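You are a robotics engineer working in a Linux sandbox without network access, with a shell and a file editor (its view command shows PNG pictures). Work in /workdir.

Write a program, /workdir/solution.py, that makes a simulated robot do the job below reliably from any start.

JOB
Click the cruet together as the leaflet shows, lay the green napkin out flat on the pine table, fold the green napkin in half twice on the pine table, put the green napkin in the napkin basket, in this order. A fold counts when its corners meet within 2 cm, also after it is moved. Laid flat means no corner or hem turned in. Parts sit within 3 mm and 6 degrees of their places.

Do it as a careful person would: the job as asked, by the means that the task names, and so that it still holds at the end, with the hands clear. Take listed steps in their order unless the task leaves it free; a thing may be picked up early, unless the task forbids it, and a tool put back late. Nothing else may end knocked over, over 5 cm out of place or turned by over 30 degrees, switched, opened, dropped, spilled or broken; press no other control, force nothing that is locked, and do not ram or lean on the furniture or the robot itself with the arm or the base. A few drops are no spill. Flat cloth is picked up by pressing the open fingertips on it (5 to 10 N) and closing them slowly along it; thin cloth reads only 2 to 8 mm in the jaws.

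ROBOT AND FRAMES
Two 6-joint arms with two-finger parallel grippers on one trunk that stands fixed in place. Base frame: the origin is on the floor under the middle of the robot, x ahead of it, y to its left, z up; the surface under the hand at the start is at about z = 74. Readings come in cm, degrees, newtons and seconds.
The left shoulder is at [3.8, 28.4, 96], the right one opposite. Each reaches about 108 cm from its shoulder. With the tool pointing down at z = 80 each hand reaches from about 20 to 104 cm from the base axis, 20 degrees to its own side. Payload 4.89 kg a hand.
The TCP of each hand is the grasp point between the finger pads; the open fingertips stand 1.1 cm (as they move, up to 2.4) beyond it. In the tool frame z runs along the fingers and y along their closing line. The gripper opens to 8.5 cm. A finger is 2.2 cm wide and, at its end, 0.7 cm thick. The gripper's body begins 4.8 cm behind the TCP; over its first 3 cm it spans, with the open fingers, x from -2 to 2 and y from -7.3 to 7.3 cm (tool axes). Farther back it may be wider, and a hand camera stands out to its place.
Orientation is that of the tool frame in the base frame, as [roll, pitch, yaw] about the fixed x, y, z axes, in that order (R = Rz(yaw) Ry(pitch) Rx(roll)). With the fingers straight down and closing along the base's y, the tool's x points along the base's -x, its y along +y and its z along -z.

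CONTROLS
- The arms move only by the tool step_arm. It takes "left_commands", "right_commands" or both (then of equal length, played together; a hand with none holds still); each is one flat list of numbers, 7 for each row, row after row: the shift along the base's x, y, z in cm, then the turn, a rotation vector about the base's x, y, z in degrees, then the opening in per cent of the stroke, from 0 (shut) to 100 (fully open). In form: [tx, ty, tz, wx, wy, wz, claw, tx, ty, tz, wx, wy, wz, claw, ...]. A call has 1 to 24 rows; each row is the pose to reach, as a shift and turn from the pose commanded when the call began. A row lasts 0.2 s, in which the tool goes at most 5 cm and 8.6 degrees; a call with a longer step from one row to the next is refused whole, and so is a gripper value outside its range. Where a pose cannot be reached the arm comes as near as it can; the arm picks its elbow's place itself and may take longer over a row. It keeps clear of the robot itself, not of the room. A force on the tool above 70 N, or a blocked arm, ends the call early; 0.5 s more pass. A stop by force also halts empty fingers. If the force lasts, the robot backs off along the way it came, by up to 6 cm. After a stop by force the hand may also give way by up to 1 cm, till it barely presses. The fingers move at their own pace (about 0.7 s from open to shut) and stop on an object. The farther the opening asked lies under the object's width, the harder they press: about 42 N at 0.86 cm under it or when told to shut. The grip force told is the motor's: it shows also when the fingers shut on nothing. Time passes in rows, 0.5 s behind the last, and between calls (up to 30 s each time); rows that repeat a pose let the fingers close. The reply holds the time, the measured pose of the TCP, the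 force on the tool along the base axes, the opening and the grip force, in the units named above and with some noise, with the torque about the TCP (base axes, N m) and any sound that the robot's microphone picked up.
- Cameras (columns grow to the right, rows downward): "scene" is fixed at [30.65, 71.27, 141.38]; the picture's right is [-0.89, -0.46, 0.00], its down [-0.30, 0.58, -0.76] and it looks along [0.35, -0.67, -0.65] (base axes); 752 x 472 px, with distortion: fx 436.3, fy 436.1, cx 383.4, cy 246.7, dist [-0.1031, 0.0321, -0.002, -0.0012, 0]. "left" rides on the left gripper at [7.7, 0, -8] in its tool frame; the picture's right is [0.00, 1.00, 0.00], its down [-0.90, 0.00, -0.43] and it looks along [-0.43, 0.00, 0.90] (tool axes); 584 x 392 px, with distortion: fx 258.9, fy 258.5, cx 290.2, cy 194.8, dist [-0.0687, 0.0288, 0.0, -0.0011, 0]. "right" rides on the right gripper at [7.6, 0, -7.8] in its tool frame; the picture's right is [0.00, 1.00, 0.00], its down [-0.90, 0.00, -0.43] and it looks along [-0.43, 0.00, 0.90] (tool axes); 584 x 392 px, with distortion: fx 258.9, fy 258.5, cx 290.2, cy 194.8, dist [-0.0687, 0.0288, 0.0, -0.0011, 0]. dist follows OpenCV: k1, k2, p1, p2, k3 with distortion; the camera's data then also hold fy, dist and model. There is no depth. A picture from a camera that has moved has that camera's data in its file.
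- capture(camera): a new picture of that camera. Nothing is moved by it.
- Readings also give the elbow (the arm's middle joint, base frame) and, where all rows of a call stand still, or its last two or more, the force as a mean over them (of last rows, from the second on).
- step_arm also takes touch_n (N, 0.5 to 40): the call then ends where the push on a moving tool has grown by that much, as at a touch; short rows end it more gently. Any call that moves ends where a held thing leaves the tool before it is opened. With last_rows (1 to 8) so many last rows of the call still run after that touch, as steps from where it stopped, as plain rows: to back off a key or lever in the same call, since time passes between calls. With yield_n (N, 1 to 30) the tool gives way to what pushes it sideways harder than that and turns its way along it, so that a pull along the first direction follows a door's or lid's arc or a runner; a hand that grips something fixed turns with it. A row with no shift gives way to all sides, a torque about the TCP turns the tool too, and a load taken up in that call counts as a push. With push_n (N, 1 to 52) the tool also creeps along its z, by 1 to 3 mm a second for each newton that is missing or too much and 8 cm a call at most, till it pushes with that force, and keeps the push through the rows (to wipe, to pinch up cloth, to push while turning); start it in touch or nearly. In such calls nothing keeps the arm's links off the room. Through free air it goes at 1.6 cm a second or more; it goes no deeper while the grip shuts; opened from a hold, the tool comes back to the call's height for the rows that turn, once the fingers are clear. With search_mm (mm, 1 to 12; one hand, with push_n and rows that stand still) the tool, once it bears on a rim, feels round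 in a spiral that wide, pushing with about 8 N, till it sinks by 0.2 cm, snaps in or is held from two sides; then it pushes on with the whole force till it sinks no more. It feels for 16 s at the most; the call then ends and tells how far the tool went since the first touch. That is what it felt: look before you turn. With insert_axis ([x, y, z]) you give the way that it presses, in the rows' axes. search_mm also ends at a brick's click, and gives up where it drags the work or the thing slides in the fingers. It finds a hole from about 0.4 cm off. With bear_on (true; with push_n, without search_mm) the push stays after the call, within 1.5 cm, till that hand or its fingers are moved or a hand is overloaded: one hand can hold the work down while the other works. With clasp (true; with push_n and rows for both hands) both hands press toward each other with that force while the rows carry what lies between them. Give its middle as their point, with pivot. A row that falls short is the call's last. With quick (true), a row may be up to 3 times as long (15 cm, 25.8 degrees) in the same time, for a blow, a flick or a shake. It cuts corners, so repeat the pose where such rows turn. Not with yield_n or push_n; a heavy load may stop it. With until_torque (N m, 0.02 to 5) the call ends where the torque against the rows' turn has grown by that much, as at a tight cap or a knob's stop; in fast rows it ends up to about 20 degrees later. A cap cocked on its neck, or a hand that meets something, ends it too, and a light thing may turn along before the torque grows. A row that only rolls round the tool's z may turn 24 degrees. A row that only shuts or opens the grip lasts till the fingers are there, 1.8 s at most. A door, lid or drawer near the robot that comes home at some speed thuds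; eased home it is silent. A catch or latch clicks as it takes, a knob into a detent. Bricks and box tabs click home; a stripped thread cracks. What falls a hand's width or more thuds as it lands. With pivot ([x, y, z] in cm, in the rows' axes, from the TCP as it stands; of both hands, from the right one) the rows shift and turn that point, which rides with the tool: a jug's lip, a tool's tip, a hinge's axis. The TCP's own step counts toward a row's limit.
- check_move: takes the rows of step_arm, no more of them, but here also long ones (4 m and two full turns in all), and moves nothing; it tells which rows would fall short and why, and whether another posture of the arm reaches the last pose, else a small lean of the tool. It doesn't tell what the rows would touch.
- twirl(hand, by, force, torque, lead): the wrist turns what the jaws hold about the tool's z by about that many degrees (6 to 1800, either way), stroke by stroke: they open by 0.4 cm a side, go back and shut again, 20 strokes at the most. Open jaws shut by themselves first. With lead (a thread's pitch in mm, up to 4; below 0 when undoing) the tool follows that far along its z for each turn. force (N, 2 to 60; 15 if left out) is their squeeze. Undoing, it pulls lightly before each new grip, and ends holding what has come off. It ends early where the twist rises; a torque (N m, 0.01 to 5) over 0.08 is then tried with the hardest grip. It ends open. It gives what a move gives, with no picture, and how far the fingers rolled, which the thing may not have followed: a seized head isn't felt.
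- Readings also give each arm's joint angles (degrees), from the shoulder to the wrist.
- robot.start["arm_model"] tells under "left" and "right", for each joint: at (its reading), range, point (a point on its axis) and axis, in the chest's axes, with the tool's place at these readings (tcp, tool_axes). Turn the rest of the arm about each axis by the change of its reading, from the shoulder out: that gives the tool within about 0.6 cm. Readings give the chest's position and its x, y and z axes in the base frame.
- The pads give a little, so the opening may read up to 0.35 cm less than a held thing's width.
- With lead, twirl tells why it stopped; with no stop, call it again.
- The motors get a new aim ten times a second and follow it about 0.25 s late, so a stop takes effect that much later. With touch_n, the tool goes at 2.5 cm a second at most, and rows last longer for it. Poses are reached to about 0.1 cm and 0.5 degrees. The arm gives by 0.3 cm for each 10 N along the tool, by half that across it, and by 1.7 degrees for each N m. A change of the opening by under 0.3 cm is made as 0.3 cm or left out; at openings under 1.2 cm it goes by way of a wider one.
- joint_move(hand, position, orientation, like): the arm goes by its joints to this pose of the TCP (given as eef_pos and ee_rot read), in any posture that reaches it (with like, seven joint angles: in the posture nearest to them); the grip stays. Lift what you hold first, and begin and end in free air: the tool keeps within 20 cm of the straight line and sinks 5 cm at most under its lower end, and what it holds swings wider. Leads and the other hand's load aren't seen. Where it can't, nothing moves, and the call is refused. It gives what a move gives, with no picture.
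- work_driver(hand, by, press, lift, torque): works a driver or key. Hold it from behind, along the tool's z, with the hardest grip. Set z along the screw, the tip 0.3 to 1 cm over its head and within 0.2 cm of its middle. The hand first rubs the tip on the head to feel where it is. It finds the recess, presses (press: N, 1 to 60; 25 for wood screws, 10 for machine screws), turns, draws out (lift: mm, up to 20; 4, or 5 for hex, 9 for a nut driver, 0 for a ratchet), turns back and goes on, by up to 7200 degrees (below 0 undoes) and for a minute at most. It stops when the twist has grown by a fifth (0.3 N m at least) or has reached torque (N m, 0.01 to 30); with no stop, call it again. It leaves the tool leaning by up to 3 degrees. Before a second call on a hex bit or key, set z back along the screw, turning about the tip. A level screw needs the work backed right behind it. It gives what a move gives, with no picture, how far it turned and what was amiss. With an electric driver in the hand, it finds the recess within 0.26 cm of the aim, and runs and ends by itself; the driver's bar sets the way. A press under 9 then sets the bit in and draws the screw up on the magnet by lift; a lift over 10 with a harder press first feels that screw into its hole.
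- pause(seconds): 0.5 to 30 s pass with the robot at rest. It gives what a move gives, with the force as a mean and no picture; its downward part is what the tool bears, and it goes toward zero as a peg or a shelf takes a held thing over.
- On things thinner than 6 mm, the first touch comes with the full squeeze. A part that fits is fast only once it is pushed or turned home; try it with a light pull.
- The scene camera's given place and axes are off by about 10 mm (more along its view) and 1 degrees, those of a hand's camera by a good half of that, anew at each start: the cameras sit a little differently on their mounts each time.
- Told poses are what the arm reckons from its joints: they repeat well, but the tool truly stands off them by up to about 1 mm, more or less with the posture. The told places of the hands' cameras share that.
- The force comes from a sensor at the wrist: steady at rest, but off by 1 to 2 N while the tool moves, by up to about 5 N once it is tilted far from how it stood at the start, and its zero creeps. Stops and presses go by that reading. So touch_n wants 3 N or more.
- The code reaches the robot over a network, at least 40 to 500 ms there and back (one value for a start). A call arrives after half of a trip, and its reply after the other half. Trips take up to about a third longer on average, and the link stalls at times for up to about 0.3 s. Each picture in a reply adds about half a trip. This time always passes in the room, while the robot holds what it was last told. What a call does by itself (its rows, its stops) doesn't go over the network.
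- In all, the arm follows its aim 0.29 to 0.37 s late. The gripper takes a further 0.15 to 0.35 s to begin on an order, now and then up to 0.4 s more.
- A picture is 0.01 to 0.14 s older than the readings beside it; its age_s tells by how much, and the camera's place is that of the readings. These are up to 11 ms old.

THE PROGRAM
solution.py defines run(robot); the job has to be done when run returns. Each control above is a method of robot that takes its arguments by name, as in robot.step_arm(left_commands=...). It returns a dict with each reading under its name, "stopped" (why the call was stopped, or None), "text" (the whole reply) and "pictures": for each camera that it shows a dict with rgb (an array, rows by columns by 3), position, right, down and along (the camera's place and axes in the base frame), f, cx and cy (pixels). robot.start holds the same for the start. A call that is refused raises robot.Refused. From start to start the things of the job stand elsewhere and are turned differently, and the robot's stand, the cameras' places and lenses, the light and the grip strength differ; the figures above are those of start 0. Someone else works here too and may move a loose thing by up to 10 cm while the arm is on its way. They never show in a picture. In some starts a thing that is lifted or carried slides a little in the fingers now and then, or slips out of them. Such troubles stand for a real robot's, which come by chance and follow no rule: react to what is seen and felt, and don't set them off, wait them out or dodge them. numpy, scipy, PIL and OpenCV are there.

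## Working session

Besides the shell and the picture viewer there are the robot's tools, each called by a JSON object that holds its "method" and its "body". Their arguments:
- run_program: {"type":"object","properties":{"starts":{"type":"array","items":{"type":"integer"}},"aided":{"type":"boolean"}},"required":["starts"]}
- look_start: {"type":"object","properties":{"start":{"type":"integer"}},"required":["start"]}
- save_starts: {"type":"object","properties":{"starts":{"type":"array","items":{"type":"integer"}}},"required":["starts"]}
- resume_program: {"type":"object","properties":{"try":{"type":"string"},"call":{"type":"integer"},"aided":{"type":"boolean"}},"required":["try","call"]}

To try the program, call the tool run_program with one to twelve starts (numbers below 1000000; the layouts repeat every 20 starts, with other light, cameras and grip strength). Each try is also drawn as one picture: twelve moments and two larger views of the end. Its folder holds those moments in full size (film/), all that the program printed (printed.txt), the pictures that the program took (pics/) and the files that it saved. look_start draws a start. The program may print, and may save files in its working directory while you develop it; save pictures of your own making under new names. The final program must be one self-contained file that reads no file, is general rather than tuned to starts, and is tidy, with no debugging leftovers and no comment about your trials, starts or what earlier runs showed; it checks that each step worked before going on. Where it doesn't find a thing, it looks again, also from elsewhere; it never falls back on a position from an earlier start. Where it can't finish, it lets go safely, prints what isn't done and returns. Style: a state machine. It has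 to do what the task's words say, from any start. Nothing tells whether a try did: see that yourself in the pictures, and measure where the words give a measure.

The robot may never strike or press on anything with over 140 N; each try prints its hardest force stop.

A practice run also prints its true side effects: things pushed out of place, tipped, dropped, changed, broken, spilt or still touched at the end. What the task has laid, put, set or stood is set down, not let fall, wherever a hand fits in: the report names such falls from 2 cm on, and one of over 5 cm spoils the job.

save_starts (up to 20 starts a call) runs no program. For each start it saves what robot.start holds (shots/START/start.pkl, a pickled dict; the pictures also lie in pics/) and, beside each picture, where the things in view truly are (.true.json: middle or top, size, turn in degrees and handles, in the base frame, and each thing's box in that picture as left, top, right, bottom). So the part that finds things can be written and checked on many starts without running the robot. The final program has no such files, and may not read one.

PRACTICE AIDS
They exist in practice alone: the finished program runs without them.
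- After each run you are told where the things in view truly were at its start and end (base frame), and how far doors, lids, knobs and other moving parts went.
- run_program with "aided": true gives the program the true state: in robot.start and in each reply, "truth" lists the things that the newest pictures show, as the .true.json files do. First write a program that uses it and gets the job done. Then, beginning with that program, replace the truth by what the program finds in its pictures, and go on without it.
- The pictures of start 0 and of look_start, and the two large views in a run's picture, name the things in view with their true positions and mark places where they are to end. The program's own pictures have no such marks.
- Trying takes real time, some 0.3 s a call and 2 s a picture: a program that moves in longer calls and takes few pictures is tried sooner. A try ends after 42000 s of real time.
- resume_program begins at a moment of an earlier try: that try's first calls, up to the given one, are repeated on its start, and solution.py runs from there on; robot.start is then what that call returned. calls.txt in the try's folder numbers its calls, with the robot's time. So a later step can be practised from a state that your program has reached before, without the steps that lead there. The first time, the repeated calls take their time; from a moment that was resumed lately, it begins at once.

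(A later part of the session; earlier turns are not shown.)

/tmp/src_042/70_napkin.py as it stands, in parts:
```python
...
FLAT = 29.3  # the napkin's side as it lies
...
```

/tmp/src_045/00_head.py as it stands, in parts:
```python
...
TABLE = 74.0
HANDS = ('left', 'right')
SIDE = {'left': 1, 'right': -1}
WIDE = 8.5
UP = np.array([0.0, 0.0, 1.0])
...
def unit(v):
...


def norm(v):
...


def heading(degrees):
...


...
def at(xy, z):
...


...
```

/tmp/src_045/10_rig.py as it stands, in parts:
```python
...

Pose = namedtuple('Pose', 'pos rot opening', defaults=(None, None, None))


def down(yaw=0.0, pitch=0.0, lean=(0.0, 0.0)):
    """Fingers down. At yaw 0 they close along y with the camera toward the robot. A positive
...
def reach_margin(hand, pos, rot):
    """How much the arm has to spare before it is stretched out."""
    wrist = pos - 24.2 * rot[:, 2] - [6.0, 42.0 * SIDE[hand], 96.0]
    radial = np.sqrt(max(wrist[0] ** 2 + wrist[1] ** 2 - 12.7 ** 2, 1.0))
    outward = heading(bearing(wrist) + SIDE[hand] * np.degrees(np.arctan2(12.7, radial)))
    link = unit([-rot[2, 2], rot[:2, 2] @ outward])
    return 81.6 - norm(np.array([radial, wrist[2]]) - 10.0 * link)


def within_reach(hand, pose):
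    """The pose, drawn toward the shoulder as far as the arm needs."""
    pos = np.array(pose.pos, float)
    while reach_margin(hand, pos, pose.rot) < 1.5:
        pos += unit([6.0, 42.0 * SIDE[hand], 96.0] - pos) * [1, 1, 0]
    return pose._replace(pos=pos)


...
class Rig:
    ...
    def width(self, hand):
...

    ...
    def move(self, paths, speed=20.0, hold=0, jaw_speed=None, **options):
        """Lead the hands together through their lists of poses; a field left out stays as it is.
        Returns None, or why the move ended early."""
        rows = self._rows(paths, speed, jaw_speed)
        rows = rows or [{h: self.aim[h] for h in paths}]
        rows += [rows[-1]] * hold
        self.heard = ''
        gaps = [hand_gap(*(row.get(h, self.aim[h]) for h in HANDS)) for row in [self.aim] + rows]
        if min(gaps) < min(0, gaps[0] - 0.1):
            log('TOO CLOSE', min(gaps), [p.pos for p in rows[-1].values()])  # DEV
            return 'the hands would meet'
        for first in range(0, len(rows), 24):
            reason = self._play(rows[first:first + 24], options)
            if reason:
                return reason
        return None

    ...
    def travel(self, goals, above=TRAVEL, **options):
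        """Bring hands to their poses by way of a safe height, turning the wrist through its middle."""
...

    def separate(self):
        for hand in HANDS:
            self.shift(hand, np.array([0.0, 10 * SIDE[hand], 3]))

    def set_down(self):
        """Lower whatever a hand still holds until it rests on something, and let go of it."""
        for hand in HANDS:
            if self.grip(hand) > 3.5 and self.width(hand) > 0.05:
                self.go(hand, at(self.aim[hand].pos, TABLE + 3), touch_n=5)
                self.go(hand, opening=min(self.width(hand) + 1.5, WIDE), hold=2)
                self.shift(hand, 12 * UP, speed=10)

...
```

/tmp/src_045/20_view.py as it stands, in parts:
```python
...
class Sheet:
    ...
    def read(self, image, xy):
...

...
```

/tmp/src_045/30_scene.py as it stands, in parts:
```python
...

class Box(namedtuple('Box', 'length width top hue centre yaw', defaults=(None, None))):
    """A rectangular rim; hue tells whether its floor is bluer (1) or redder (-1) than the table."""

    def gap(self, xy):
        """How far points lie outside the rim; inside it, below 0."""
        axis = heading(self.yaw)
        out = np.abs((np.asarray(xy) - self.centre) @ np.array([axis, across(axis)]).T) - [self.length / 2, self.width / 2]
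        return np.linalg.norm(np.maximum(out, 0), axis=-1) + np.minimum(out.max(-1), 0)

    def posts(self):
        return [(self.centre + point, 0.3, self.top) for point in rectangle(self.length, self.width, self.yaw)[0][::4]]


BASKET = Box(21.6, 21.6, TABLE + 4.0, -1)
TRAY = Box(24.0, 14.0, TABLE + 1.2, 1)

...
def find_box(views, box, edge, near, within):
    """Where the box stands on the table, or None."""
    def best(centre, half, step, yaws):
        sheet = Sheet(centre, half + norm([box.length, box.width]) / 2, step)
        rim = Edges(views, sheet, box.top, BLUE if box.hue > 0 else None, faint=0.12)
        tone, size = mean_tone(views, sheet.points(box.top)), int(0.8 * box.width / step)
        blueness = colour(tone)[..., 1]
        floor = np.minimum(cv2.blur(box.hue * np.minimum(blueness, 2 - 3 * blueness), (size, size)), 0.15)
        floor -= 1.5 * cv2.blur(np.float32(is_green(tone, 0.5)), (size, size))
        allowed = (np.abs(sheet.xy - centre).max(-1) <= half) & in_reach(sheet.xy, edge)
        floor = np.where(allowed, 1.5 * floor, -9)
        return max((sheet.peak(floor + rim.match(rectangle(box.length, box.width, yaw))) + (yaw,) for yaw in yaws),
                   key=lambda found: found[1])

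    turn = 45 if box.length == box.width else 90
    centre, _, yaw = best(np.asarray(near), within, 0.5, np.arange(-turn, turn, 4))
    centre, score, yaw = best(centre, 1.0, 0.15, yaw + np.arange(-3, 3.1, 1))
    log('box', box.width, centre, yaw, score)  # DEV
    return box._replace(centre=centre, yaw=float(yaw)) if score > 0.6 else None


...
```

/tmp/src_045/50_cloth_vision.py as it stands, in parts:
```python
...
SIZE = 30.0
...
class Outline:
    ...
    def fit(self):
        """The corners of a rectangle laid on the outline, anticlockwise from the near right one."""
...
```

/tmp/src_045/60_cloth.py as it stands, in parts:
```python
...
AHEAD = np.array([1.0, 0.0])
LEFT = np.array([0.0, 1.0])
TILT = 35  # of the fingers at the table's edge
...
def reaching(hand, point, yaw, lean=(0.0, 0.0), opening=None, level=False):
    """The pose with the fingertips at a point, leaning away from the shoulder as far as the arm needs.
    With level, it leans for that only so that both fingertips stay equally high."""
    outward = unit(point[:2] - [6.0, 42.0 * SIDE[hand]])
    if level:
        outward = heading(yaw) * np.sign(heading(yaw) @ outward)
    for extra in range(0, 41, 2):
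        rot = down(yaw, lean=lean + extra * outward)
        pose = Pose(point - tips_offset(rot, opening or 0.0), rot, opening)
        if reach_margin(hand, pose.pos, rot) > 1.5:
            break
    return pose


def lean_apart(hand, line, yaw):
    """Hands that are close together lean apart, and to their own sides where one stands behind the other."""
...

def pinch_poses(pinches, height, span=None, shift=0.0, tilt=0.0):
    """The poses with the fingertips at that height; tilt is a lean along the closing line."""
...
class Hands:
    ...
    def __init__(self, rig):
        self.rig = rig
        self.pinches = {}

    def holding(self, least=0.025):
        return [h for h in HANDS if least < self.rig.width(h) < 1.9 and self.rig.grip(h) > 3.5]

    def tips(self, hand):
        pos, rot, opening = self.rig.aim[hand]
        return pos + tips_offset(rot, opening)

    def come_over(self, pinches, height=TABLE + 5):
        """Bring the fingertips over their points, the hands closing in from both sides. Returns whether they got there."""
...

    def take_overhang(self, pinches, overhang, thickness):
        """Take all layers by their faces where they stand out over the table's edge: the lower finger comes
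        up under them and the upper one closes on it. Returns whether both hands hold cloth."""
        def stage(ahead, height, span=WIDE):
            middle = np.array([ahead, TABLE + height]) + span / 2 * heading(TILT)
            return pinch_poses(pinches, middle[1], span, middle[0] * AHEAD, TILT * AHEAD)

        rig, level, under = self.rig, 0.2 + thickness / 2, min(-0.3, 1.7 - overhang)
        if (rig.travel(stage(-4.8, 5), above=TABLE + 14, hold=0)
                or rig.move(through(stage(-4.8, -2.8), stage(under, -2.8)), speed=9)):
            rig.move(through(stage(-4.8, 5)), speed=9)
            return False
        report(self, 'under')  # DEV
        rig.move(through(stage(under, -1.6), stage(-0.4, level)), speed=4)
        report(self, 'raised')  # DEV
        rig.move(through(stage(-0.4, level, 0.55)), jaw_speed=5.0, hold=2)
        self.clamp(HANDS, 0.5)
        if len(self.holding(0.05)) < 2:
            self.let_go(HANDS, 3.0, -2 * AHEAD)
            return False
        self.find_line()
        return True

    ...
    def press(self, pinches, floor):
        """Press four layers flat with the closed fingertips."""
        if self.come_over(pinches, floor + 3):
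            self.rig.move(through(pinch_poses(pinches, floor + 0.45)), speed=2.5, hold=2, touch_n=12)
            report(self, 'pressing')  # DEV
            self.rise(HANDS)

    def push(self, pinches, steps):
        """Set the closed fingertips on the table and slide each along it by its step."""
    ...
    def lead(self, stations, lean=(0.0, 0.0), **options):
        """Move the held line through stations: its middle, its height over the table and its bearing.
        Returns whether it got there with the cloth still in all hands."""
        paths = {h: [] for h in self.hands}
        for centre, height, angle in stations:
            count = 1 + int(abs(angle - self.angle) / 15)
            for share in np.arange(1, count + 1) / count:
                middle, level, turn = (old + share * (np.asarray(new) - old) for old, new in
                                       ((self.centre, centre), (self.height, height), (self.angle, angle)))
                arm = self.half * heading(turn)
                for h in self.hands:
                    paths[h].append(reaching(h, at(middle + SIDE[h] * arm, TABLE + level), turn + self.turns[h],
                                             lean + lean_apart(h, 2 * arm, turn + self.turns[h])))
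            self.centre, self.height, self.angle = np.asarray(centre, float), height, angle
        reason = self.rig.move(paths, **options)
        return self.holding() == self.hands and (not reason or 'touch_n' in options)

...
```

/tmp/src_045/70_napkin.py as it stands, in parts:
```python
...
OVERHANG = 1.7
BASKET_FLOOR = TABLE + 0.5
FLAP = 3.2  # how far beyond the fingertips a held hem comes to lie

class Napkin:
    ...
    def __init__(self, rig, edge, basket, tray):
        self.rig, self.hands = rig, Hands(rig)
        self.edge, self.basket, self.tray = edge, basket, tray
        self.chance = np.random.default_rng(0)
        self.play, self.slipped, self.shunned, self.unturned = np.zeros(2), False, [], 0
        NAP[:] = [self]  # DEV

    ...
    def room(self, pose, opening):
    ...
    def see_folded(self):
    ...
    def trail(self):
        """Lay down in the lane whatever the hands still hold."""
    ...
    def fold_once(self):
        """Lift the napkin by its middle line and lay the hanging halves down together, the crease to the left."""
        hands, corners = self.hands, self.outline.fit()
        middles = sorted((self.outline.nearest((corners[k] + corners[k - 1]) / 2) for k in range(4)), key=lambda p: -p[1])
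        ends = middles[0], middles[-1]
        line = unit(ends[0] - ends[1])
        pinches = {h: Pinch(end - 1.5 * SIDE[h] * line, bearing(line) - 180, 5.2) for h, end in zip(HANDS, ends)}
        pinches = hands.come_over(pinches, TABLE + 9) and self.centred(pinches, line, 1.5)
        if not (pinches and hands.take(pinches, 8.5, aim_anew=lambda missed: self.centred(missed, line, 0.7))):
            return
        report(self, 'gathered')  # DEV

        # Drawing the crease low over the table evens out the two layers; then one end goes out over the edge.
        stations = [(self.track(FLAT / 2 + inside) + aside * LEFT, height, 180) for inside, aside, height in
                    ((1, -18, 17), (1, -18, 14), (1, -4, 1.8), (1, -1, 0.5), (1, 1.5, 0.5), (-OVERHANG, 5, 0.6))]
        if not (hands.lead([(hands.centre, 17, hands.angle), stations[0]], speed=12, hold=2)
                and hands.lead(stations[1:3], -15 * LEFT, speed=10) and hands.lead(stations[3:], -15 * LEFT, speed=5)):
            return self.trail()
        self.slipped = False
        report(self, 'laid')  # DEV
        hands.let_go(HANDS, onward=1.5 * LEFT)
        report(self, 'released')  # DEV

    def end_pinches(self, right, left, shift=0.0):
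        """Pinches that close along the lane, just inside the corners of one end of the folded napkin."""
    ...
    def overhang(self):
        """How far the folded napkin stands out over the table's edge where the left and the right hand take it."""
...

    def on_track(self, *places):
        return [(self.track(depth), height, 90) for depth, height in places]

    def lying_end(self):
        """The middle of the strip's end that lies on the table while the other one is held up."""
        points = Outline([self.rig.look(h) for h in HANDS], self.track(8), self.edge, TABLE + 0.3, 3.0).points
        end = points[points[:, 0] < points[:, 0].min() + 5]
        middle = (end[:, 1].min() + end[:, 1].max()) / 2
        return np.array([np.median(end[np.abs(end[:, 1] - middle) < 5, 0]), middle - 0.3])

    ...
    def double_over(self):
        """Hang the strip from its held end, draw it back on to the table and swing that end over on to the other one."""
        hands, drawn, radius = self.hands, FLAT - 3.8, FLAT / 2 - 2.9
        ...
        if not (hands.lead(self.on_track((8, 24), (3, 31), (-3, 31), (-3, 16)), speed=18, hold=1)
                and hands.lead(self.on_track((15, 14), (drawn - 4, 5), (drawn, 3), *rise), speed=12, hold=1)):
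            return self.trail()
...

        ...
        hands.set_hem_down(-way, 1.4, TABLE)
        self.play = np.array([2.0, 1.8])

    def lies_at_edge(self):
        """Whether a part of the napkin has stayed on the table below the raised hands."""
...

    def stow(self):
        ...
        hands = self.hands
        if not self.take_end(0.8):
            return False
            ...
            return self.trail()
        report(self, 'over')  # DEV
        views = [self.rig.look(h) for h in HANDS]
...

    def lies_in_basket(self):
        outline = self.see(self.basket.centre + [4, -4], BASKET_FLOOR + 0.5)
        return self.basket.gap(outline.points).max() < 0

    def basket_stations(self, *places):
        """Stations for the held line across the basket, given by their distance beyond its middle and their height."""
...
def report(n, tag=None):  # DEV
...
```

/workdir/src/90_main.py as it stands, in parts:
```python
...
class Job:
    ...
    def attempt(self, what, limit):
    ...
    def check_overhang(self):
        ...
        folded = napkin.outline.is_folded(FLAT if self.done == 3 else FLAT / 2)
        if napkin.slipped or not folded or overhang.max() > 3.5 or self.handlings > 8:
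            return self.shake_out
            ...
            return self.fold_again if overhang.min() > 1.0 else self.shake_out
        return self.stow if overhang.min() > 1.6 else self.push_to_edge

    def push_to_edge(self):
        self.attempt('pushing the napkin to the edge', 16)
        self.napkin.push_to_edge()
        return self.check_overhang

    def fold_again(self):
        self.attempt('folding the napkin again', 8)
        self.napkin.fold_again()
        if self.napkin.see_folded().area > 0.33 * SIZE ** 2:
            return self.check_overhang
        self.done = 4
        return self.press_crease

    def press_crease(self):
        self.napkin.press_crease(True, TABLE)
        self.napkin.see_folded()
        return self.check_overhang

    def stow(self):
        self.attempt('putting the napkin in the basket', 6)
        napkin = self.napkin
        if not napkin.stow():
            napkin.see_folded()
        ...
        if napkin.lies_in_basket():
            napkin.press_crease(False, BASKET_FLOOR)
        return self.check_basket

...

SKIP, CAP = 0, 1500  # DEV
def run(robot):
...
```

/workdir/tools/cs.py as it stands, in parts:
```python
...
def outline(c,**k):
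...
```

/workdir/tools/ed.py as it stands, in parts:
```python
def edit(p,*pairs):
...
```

```bash
cd /workdir && cat > /tmp/e1.py <<'E'
exec(open('/workdir/tools/ed.py').read())
edit('10_rig.py',
 ("""Pose = namedtuple('Pose', 'pos rot opening', defaults=(None, None, None))
""","""Pose = namedtuple('Pose', 'pos rot opening', defaults=(None, None, None))
SHOULDER = {h: np.array([6.0, 42.0 * SIDE[h], 96.0]) for h in HANDS}
TOO_CLOSE = 'the hands would meet'
"""),
 ("wrist = pos - 24.2 * rot[:, 2] - [6.0, 42.0 * SIDE[hand], 96.0]","wrist = pos - 24.2 * rot[:, 2] - SHOULDER[hand]"),
 ("pos += unit([6.0, 42.0 * SIDE[hand], 96.0] - pos) * [1, 1, 0]","pos += unit(SHOULDER[hand] - pos) * [1, 1, 0]"),
 ("            return 'the hands would meet'","            return TOO_CLOSE"),
 (("    def separate(self):","    def set_down(self):"),
'''    def separate(self):
        apart = at(unit((self.aim['left'].pos - self.aim['right'].pos)[:2]), 0)
        for step, hand in product((6 * apart, at([0, 9], 0)), HANDS):
            pose = self.aim[hand]
            self.move({hand: [within_reach(hand, pose._replace(pos=pose.pos + SIDE[hand] * step + 2 * UP))]})

'''))
edit('30_scene.py',
 ("""class Box(namedtuple('Box', 'length width top hue centre yaw', defaults=(None, None))):
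    \"\"\"A rectangular rim; hue tells whether its floor is bluer (1) or redder (-1) than the table.\"\"\"
""","""class Box(namedtuple('Box', 'length width top hue sure centre yaw', defaults=(None, None))):
    \"\"\"A rectangular rim; hue tells whether its floor is bluer (1) or redder (-1) than the table,
    and sure how well a picture has to match it.\"\"\"
"""),
 ("BASKET = Box(21.6, 21.6, TABLE + 4.0, -1)","BASKET = Box(21.6, 21.6, TABLE + 4.0, -1, 0.67)"),
 ("TRAY = Box(24.0, 14.0, TABLE + 1.2, 1)","TRAY = Box(24.0, 14.0, TABLE + 1.2, 1, 0.6)"),
 ("if score > 0.6 else None","if score > box.sure else None"))
edit('60_cloth.py',
 ("outward = unit(point[:2] - [6.0, 42.0 * SIDE[hand]])","outward = unit(point[:2] - SHOULDER[hand][:2])"),
 ("""        self.pinches = {}

""","""        self.pinches = {}
        self.double = None  # what two layers read in the jaws

"""),
 ("""    def tips(self, hand):
""","""    def hold_layers(self, count):
        return len(self.holding(self.double + 0.0325 * (count - 2) - 0.02)) == 2

    def tips(self, hand):
"""),
 (("    def take_overhang(","        if (rig.travel(stage(-4.8, 5)"),
'''    def take_overhang(self, pinches, overhang, layers):
        """Take the layers by their faces where they stand out over the table's edge: the lower finger comes
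        up under them and the upper one closes on it. Returns whether both hands hold all of them."""
        def stage(ahead, height, span=WIDE):
            middle = np.array([ahead, TABLE + height]) + span / 2 * heading(TILT)
            return pinch_poses(pinches, middle[1], span, middle[0] * AHEAD, tilt)

        # Near the trunk the hands also lean to the left, which keeps the right wrist off its shoulder.
        cramped = 31.5 - norm(pinches['right'].point - 16 * AHEAD - SHOULDER['right'][:2])
        tilt = TILT * AHEAD - np.clip(2.5 * cramped, 0, 14) * LEFT
        rig, level, under = self.rig, 0.2 + 0.1 * layers, min(-0.3, 1.7 - overhang)
'''),
 ("        if len(self.holding(0.05)) < 2:\n","        if not self.hold_layers(layers):\n"),
 ("if self.come_over(pinches, floor + 3):","if self.come_over(pinches, floor + 6):"),
 (("        paths = {h: [] for h in self.hands}\n","        return self.holding() == self.hands"),
'''        def pose(hand, middle, level, turn, spread):
            arm, yaw = self.half * heading(turn), turn + self.turns[hand]
            apart = lean_apart(hand, 2 * arm, yaw) - SIDE[hand] * spread * heading(turn)
            return reaching(hand, at(middle + SIDE[hand] * arm, TABLE + level), yaw, lean + apart)

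        places = []
        for centre, height, angle in stations:
            count = 1 + int(abs(angle - self.angle) / 15)
            changes = (self.centre, centre), (self.height, height), (self.angle, angle)
            places += [[old + share * (new - old) for old, new in changes] for share in np.arange(1, count + 1) / count]
            self.centre, self.height, self.angle = centre, height, angle
        for spread in (0, 5, 10, 16):
            reason = self.rig.move({h: [pose(h, *place, spread) for place in places] for h in self.hands}, **options)
            if reason != TOO_CLOSE:
                break
'''))
edit('70_napkin.py',
 ("FLAP = 3.2 ","FLAP = 3.5 "),
 ("        self.play, self.slipped, self.shunned, self.unturned = np.zeros(2), False, [], 0\n",
  "        self.slipped, self.shunned, self.unturned = False, [], 0\n        self.misses, self.play = 0, np.zeros(2)\n"),
 ("""        self.slipped = False
""","""        self.slipped, self.misses, hands.double = False, 0, min(self.rig.width(h) for h in HANDS)
"""),
 (("    def press_crease(","    def on_track("),
'''    def push_to_edge(self):
        """Push the twice folded napkin out over the table's edge; some of what a push falls short is added to the next."""
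        _, right, left, _ = self.outline.fit()
        steps = OVERHANG + 0.3 - self.overhang() + self.play
        self.hands.push(self.end_pinches(right, left, 2.2), {h: -step * AHEAD for h, step in zip(HANDS, steps)})
        self.see_folded()
        self.play += 0.3 * np.clip(OVERHANG + 0.3 - self.overhang(), -1, 1)

    def take_end(self, layers):
        right, _, _, left = self.outline.fit()
        pinches = self.end_pinches(np.array([self.edge, right[1]]), np.array([self.edge, left[1]]))
        taken = self.hands.take_overhang(pinches, self.overhang().max(), layers)
        self.misses = 0 if taken else self.misses + 1
        return taken

'''),
 ("middle - 0.3])","middle - 0.55])"),
 (("    def fold_again(self):","                and hands.lead(self.on_track((15, 14)"),
'''    def fold_again(self):
        """Hang the strip from its near end, draw it back on to the table and swing that end over on to the other one."""
        hands, drawn, radius = self.hands, FLAT - 3.8, FLAT / 2 - 2.9
        if not self.take_end(2):
            return
        report(self, 'gathered')  # DEV
        rise = [(drawn + 0.5 - radius, 0.8) + radius * heading(angle) for angle in (30, 60, 90)]
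        if not (hands.lead(self.on_track((3, 8)), speed=18) and hands.hold_layers(2)
                and hands.lead(self.on_track((8, 24), (3, 31), (-3, 31), (-3, 16)), speed=18, hold=1)
'''),
 ("np.array([2.0, 1.8])","np.array([1.6, 1.75])"),
 (("    def lies_at_edge(self):","    def stow(self):"),""),
 (("        if not self.take_end(0.8):","        report(self, 'over')"),
'''        if not self.take_end(4):
            return False
        report(self, 'gathered')  # DEV
        if not (hands.lead(self.on_track((2, 6), (7, 11), (12.5, 13)), speed=12, hold=1) and hands.hold_layers(4)
                and hands.lead(self.on_track((12, 20)) + self.basket_stations((-7, 22)), speed=14, hold=1)):
            return self.trail()
'''),
 ("""    def lies_in_basket(self):
""",'''    def press_crease(self):
        """Pressing the second crease flat evens out the two halves; it is left out where the rim is in the way."""
        right, _, _, left = self.outline.fit()
        pinches = self.end_pinches(right, left, 0.8)
        if all(self.room(pose, 0.0) > 0.5 for pose in pinch_poses(pinches, BASKET_FLOOR).values()):
            self.hands.press(pinches, BASKET_FLOOR)

    def lies_in_basket(self):
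'''))
edit('90_main.py',
 ("if napkin.slipped or not folded or overhang.max() > 3.5 or self.handlings > 8:","if napkin.slipped or napkin.misses > 1 or not folded or overhang.max() > 3.5 or self.handlings > 8:"),
 ("return self.stow if overhang.min() > 1.6 else self.push_to_edge","return self.stow if overhang.min() > (1.7 if napkin.misses else 1.25) else self.push_to_edge"),
 (("        self.attempt('folding the napkin again', 8)","    def stow(self):"),
'''        self.attempt('folding the napkin again', 12)
        self.napkin.fold_again()
        if self.napkin.see_folded().area < 0.33 * SIZE ** 2:
            self.done = 4
        return self.check_overhang

'''),
 ("self.attempt('putting the napkin in the basket', 6)","self.attempt('putting the napkin in the basket', 8)"),
 ("napkin.press_crease(False, BASKET_FLOOR)","napkin.press_crease()"),
 ("SKIP, CAP = 0, 1500","SKIP, CAP = 1, 700"))
E
python3 /tmp/e1.py && python3 tools/build.py && cat tools/mock3.py && python3 tools/mock3.py 2>&1 | tail -40
```

```text
1875 lines
exec(open('/workdir/tools/mock.py').read().split("if __name__")[0])
Mock.check_move=lambda s,**k:{'text':'every row is in reach'}
for j,(edge,by) in enumerate(((51.5,17.5),(31.5,22.5),(46.5,32),(51.5,27.5),(36.5,16.3),(36.5,32.5),(46.5,37.5))):
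    m=Mock(); LOG=open('log.txt','w'); r=Rig(m); o=np.array([edge,by-32]); N=Napkin(r,edge,BASKET._replace(centre=o+[15,32],yaw=2),TRAY._replace(centre=o+[16,-35],yaw=7))
    r.look=lambda h:None; N.centred=lambda p,*a:p; find_box=lambda *a:None; N.lying_end=lambda:N.track(0.2)+[0,1]; N.lies_at_edge=lambda:False; N.see_folded=lambda:up()
    def up(): r.travel({h:within_reach(h,camera_pose(at(N.lane(23)+[7,12*SIDE[h]],74),46,0,3))._replace(opening=WIDE) for h in HANDS})
    for k in range(4):
        up(); N.outline=shape(N.lane(21),29.3,29.3,4+10*k); g=N.hem_grips([N.outline.corners()[k]]); N.lay_out(*g)
    up(); N.outline=shape(N.lane(21),29.3,29.3,4); t=m.o['time']; N.fold_once(); up(); N.outline=shape(N.track(13)-[0,1.5],29.3,14.5,1); ov=N.overhang(); N.fold_again(); up()
    N.outline=shape(N.track(7.5),14.6,14.5,-4); N.press_crease(True,TABLE); up(); ov2=N.overhang(); N.push_to_edge(); N.outline=shape(N.track(5.3),14.6,14.5,0); ok=N.stow(); up(); N.outline=shape(N.basket.centre,14.5,14.5,3); N.press_crease(False,BASKET_FLOOR); up(); N.shake_out(0); up(); r.park(*HANDS)
    print(edge,by,m._n,ok,ov,ov2,'rest',round(m.o['time']-t),m.worst,flush=True); LOG.flush(); os.system("grep -E -B1 'CLOSE|Error|fell' log.txt | cut -c1-170 | head -8; grep -c TRAIL log.txt")
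Traceback (most recent call last):
  File "/workdir/tools/mock3.py", line 10, in <module>
    N.outline=shape(N.track(7.5),14.6,14.5,-4); N.press_crease(True,TABLE); up(); ov2=N.overhang(); N.push_to_edge(); N.outline=shape(N.track(5.3),14.6,14.5,0); ok=N.stow(); up(); N.outline=shape(N.basket.centre,14.5,14.5,3); N.press_crease(False,BASKET_FLOOR); up(); N.shake_out(0); up(); r.park(*HANDS)
                                                ~~~~~~~~~~~~~~^^^^^^^^^^^^
TypeError: Napkin.press_crease() takes 1 positional argument but 3 were given
```

```bash
cd /workdir && sed -i 's/N.press_crease(True,TABLE); up(); //; s/N.press_crease(False,BASKET_FLOOR)/N.press_crease()/; s/N.lies_at_edge=lambda:False;/N.hands.hold_layers=lambda c:True;/; s/(31.5,22.5),/(31.5,22.5),(31.5,13.7),/' tools/mock3.py && python3 tools/mock3.py 2>&1 | tail -40; sed -n '/def hold_layers/,/def come_over/p;/def lead/,/def stretch/p' solution.py; cat tools/lays.py | head -40; cat tools/nl.sh
```

```text
51.5 17.5 158 True [1.63 1.5 ] [-0.63  0.05] rest 172 {}
1
31.5 22.5 159 True [1.63 1.5 ] [-0.63  0.05] rest 174 {}
1
31.5 13.7 158 True [1.63 1.5 ] [-0.63  0.05] rest 172 {}
1
46.5 32 159 True [1.63 1.5 ] [-0.63  0.05] rest 175 {}
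1
51.5 27.5 159 True [1.63 1.5 ] [-0.63  0.05] rest 175 {}
1
36.5 16.3 158 True [1.63 1.5 ] [-0.63  0.05] rest 171 {}
1
36.5 32.5 159 True [1.63 1.5 ] [-0.63  0.05] rest 175 {}
1
46.5 37.5 159 True [1.63 1.5 ] [-0.63  0.05] rest 176 {}
1
    def hold_layers(self, count):
        return len(self.holding(self.double + 0.0325 * (count - 2) - 0.02)) == 2

    def tips(self, hand):
        pos, rot, opening = self.rig.aim[hand]
        return pos + tips_offset(rot, opening)

    def come_over(self, pinches, height=TABLE + 5):
    def lead(self, stations, lean=(0.0, 0.0), **options):
        """Move the held line through stations: its middle, its height over the table and its bearing.
        Returns whether it got there with the cloth still in all hands."""
        def pose(hand, middle, level, turn, spread):
            arm, yaw = self.half * heading(turn), turn + self.turns[hand]
            apart = lean_apart(hand, 2 * arm, yaw) - SIDE[hand] * spread * heading(turn)
            return reaching(hand, at(middle + SIDE[hand] * arm, TABLE + level), yaw, lean + apart)

        places = []
        for centre, height, angle in stations:
            count = 1 + int(abs(angle - self.angle) / 15)
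            changes = (self.centre, centre), (self.height, height), (self.angle, angle)
            places += [[old + share * (new - old) for old, new in changes] for share in np.arange(1, count + 1) / count]
            self.centre, self.height, self.angle = centre, height, angle
        for spread in (0, 5, 10, 16):
            reason = self.rig.move({h: [pose(h, *place, spread) for place in places] for h in self.hands}, **options)
            if reason != TOO_CLOSE:
                break
        return self.holding() == self.hands and (not reason or 'touch_n' in options)

    def stretch(self, length):
import sys,re,ast,numpy as np
for run in sys.argv[1:]:
    print('==',run); L=open(f'/workdir/runs/{run}/log.txt').read().split('\n'); L=L[next(i for i,l in enumerate(L) if 'begin_napkin' in l):]
    cur=''
    for l in L:
        if l.startswith('STATE') and l.split()[1] in('lay_out','shake_out','fold_once'):
            print(cur); cur=l.split()[1][:5]+' '+l.split()[3]+' '
        elif l.startswith('GRIPS'): a=l.split(None,4); cur+=f"c{float(a[2]):.1f},{float(a[3]):.1f} "+re.sub(r'[\[ ]','',a[4]).replace('],','|').replace(']','')+' '
        elif l.startswith('PINCH'): cur+='P'+'/'.join(re.findall(r"': ([\d.]+)",l))+' '
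        elif l.startswith('STRETCH'): a=l.split(); cur+=f"L{float(a[1]):.0f} "
        elif l.startswith('TRAIL'): cur+='TRAIL'+''.join(h[0] for h in ast.literal_eval(l[6:]))+' '
        elif l.startswith('NAP held'):
            c=np.array(ast.literal_eval(l[l.index('[['):l.index(']]')+2])); cur+='>' if c[:,2][c[:,0]>20].max(initial=0)>c[:,2][c[:,0]<20].max(initial=0) else '<'
        elif l.startswith('NAP seen'): op=l.split('open')[1].split()[0]; d=ast.literal_eval(l.split(' d ')[1].split(' lane')[0]); last=f" open {op} d{d[0]},{d[1]}"
        elif l.startswith('FLAT?'): cur+=last+' a'+l.split()[1]
        elif l.startswith('LYING'):
            v=[np.array(ast.literal_eval(x)) for x in re.findall(r'\[.*?\]',l)]; cur+=f" ly{v[0].min():.2f} bl{v[1].max():.1f}@{v[1].argmax()} as{v[2].max():.1f}"
        elif l.startswith('#') and ('stopped' in l or 'fell' in l) and 'touch_n' not in l: cur+='!'+l.split()[0]+' '
    print(cur)
sed -n '/STATE begin_napkin/,$p' runs/$1*/log.txt | grep -v '^box' | grep -v '^   pic' | grep -v '^#' | grep -v '^STAGE1' | grep -v '^LAY ' | grep -v 'STATE check_flat' | sed 's/ lane .*//; s/ d \[\(.*\), \(.*\), \(.*\), \(.*\), \(.*\), \(.*\)\]/ d \1..\6/; s/, / /g' | cut -c1-170
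```

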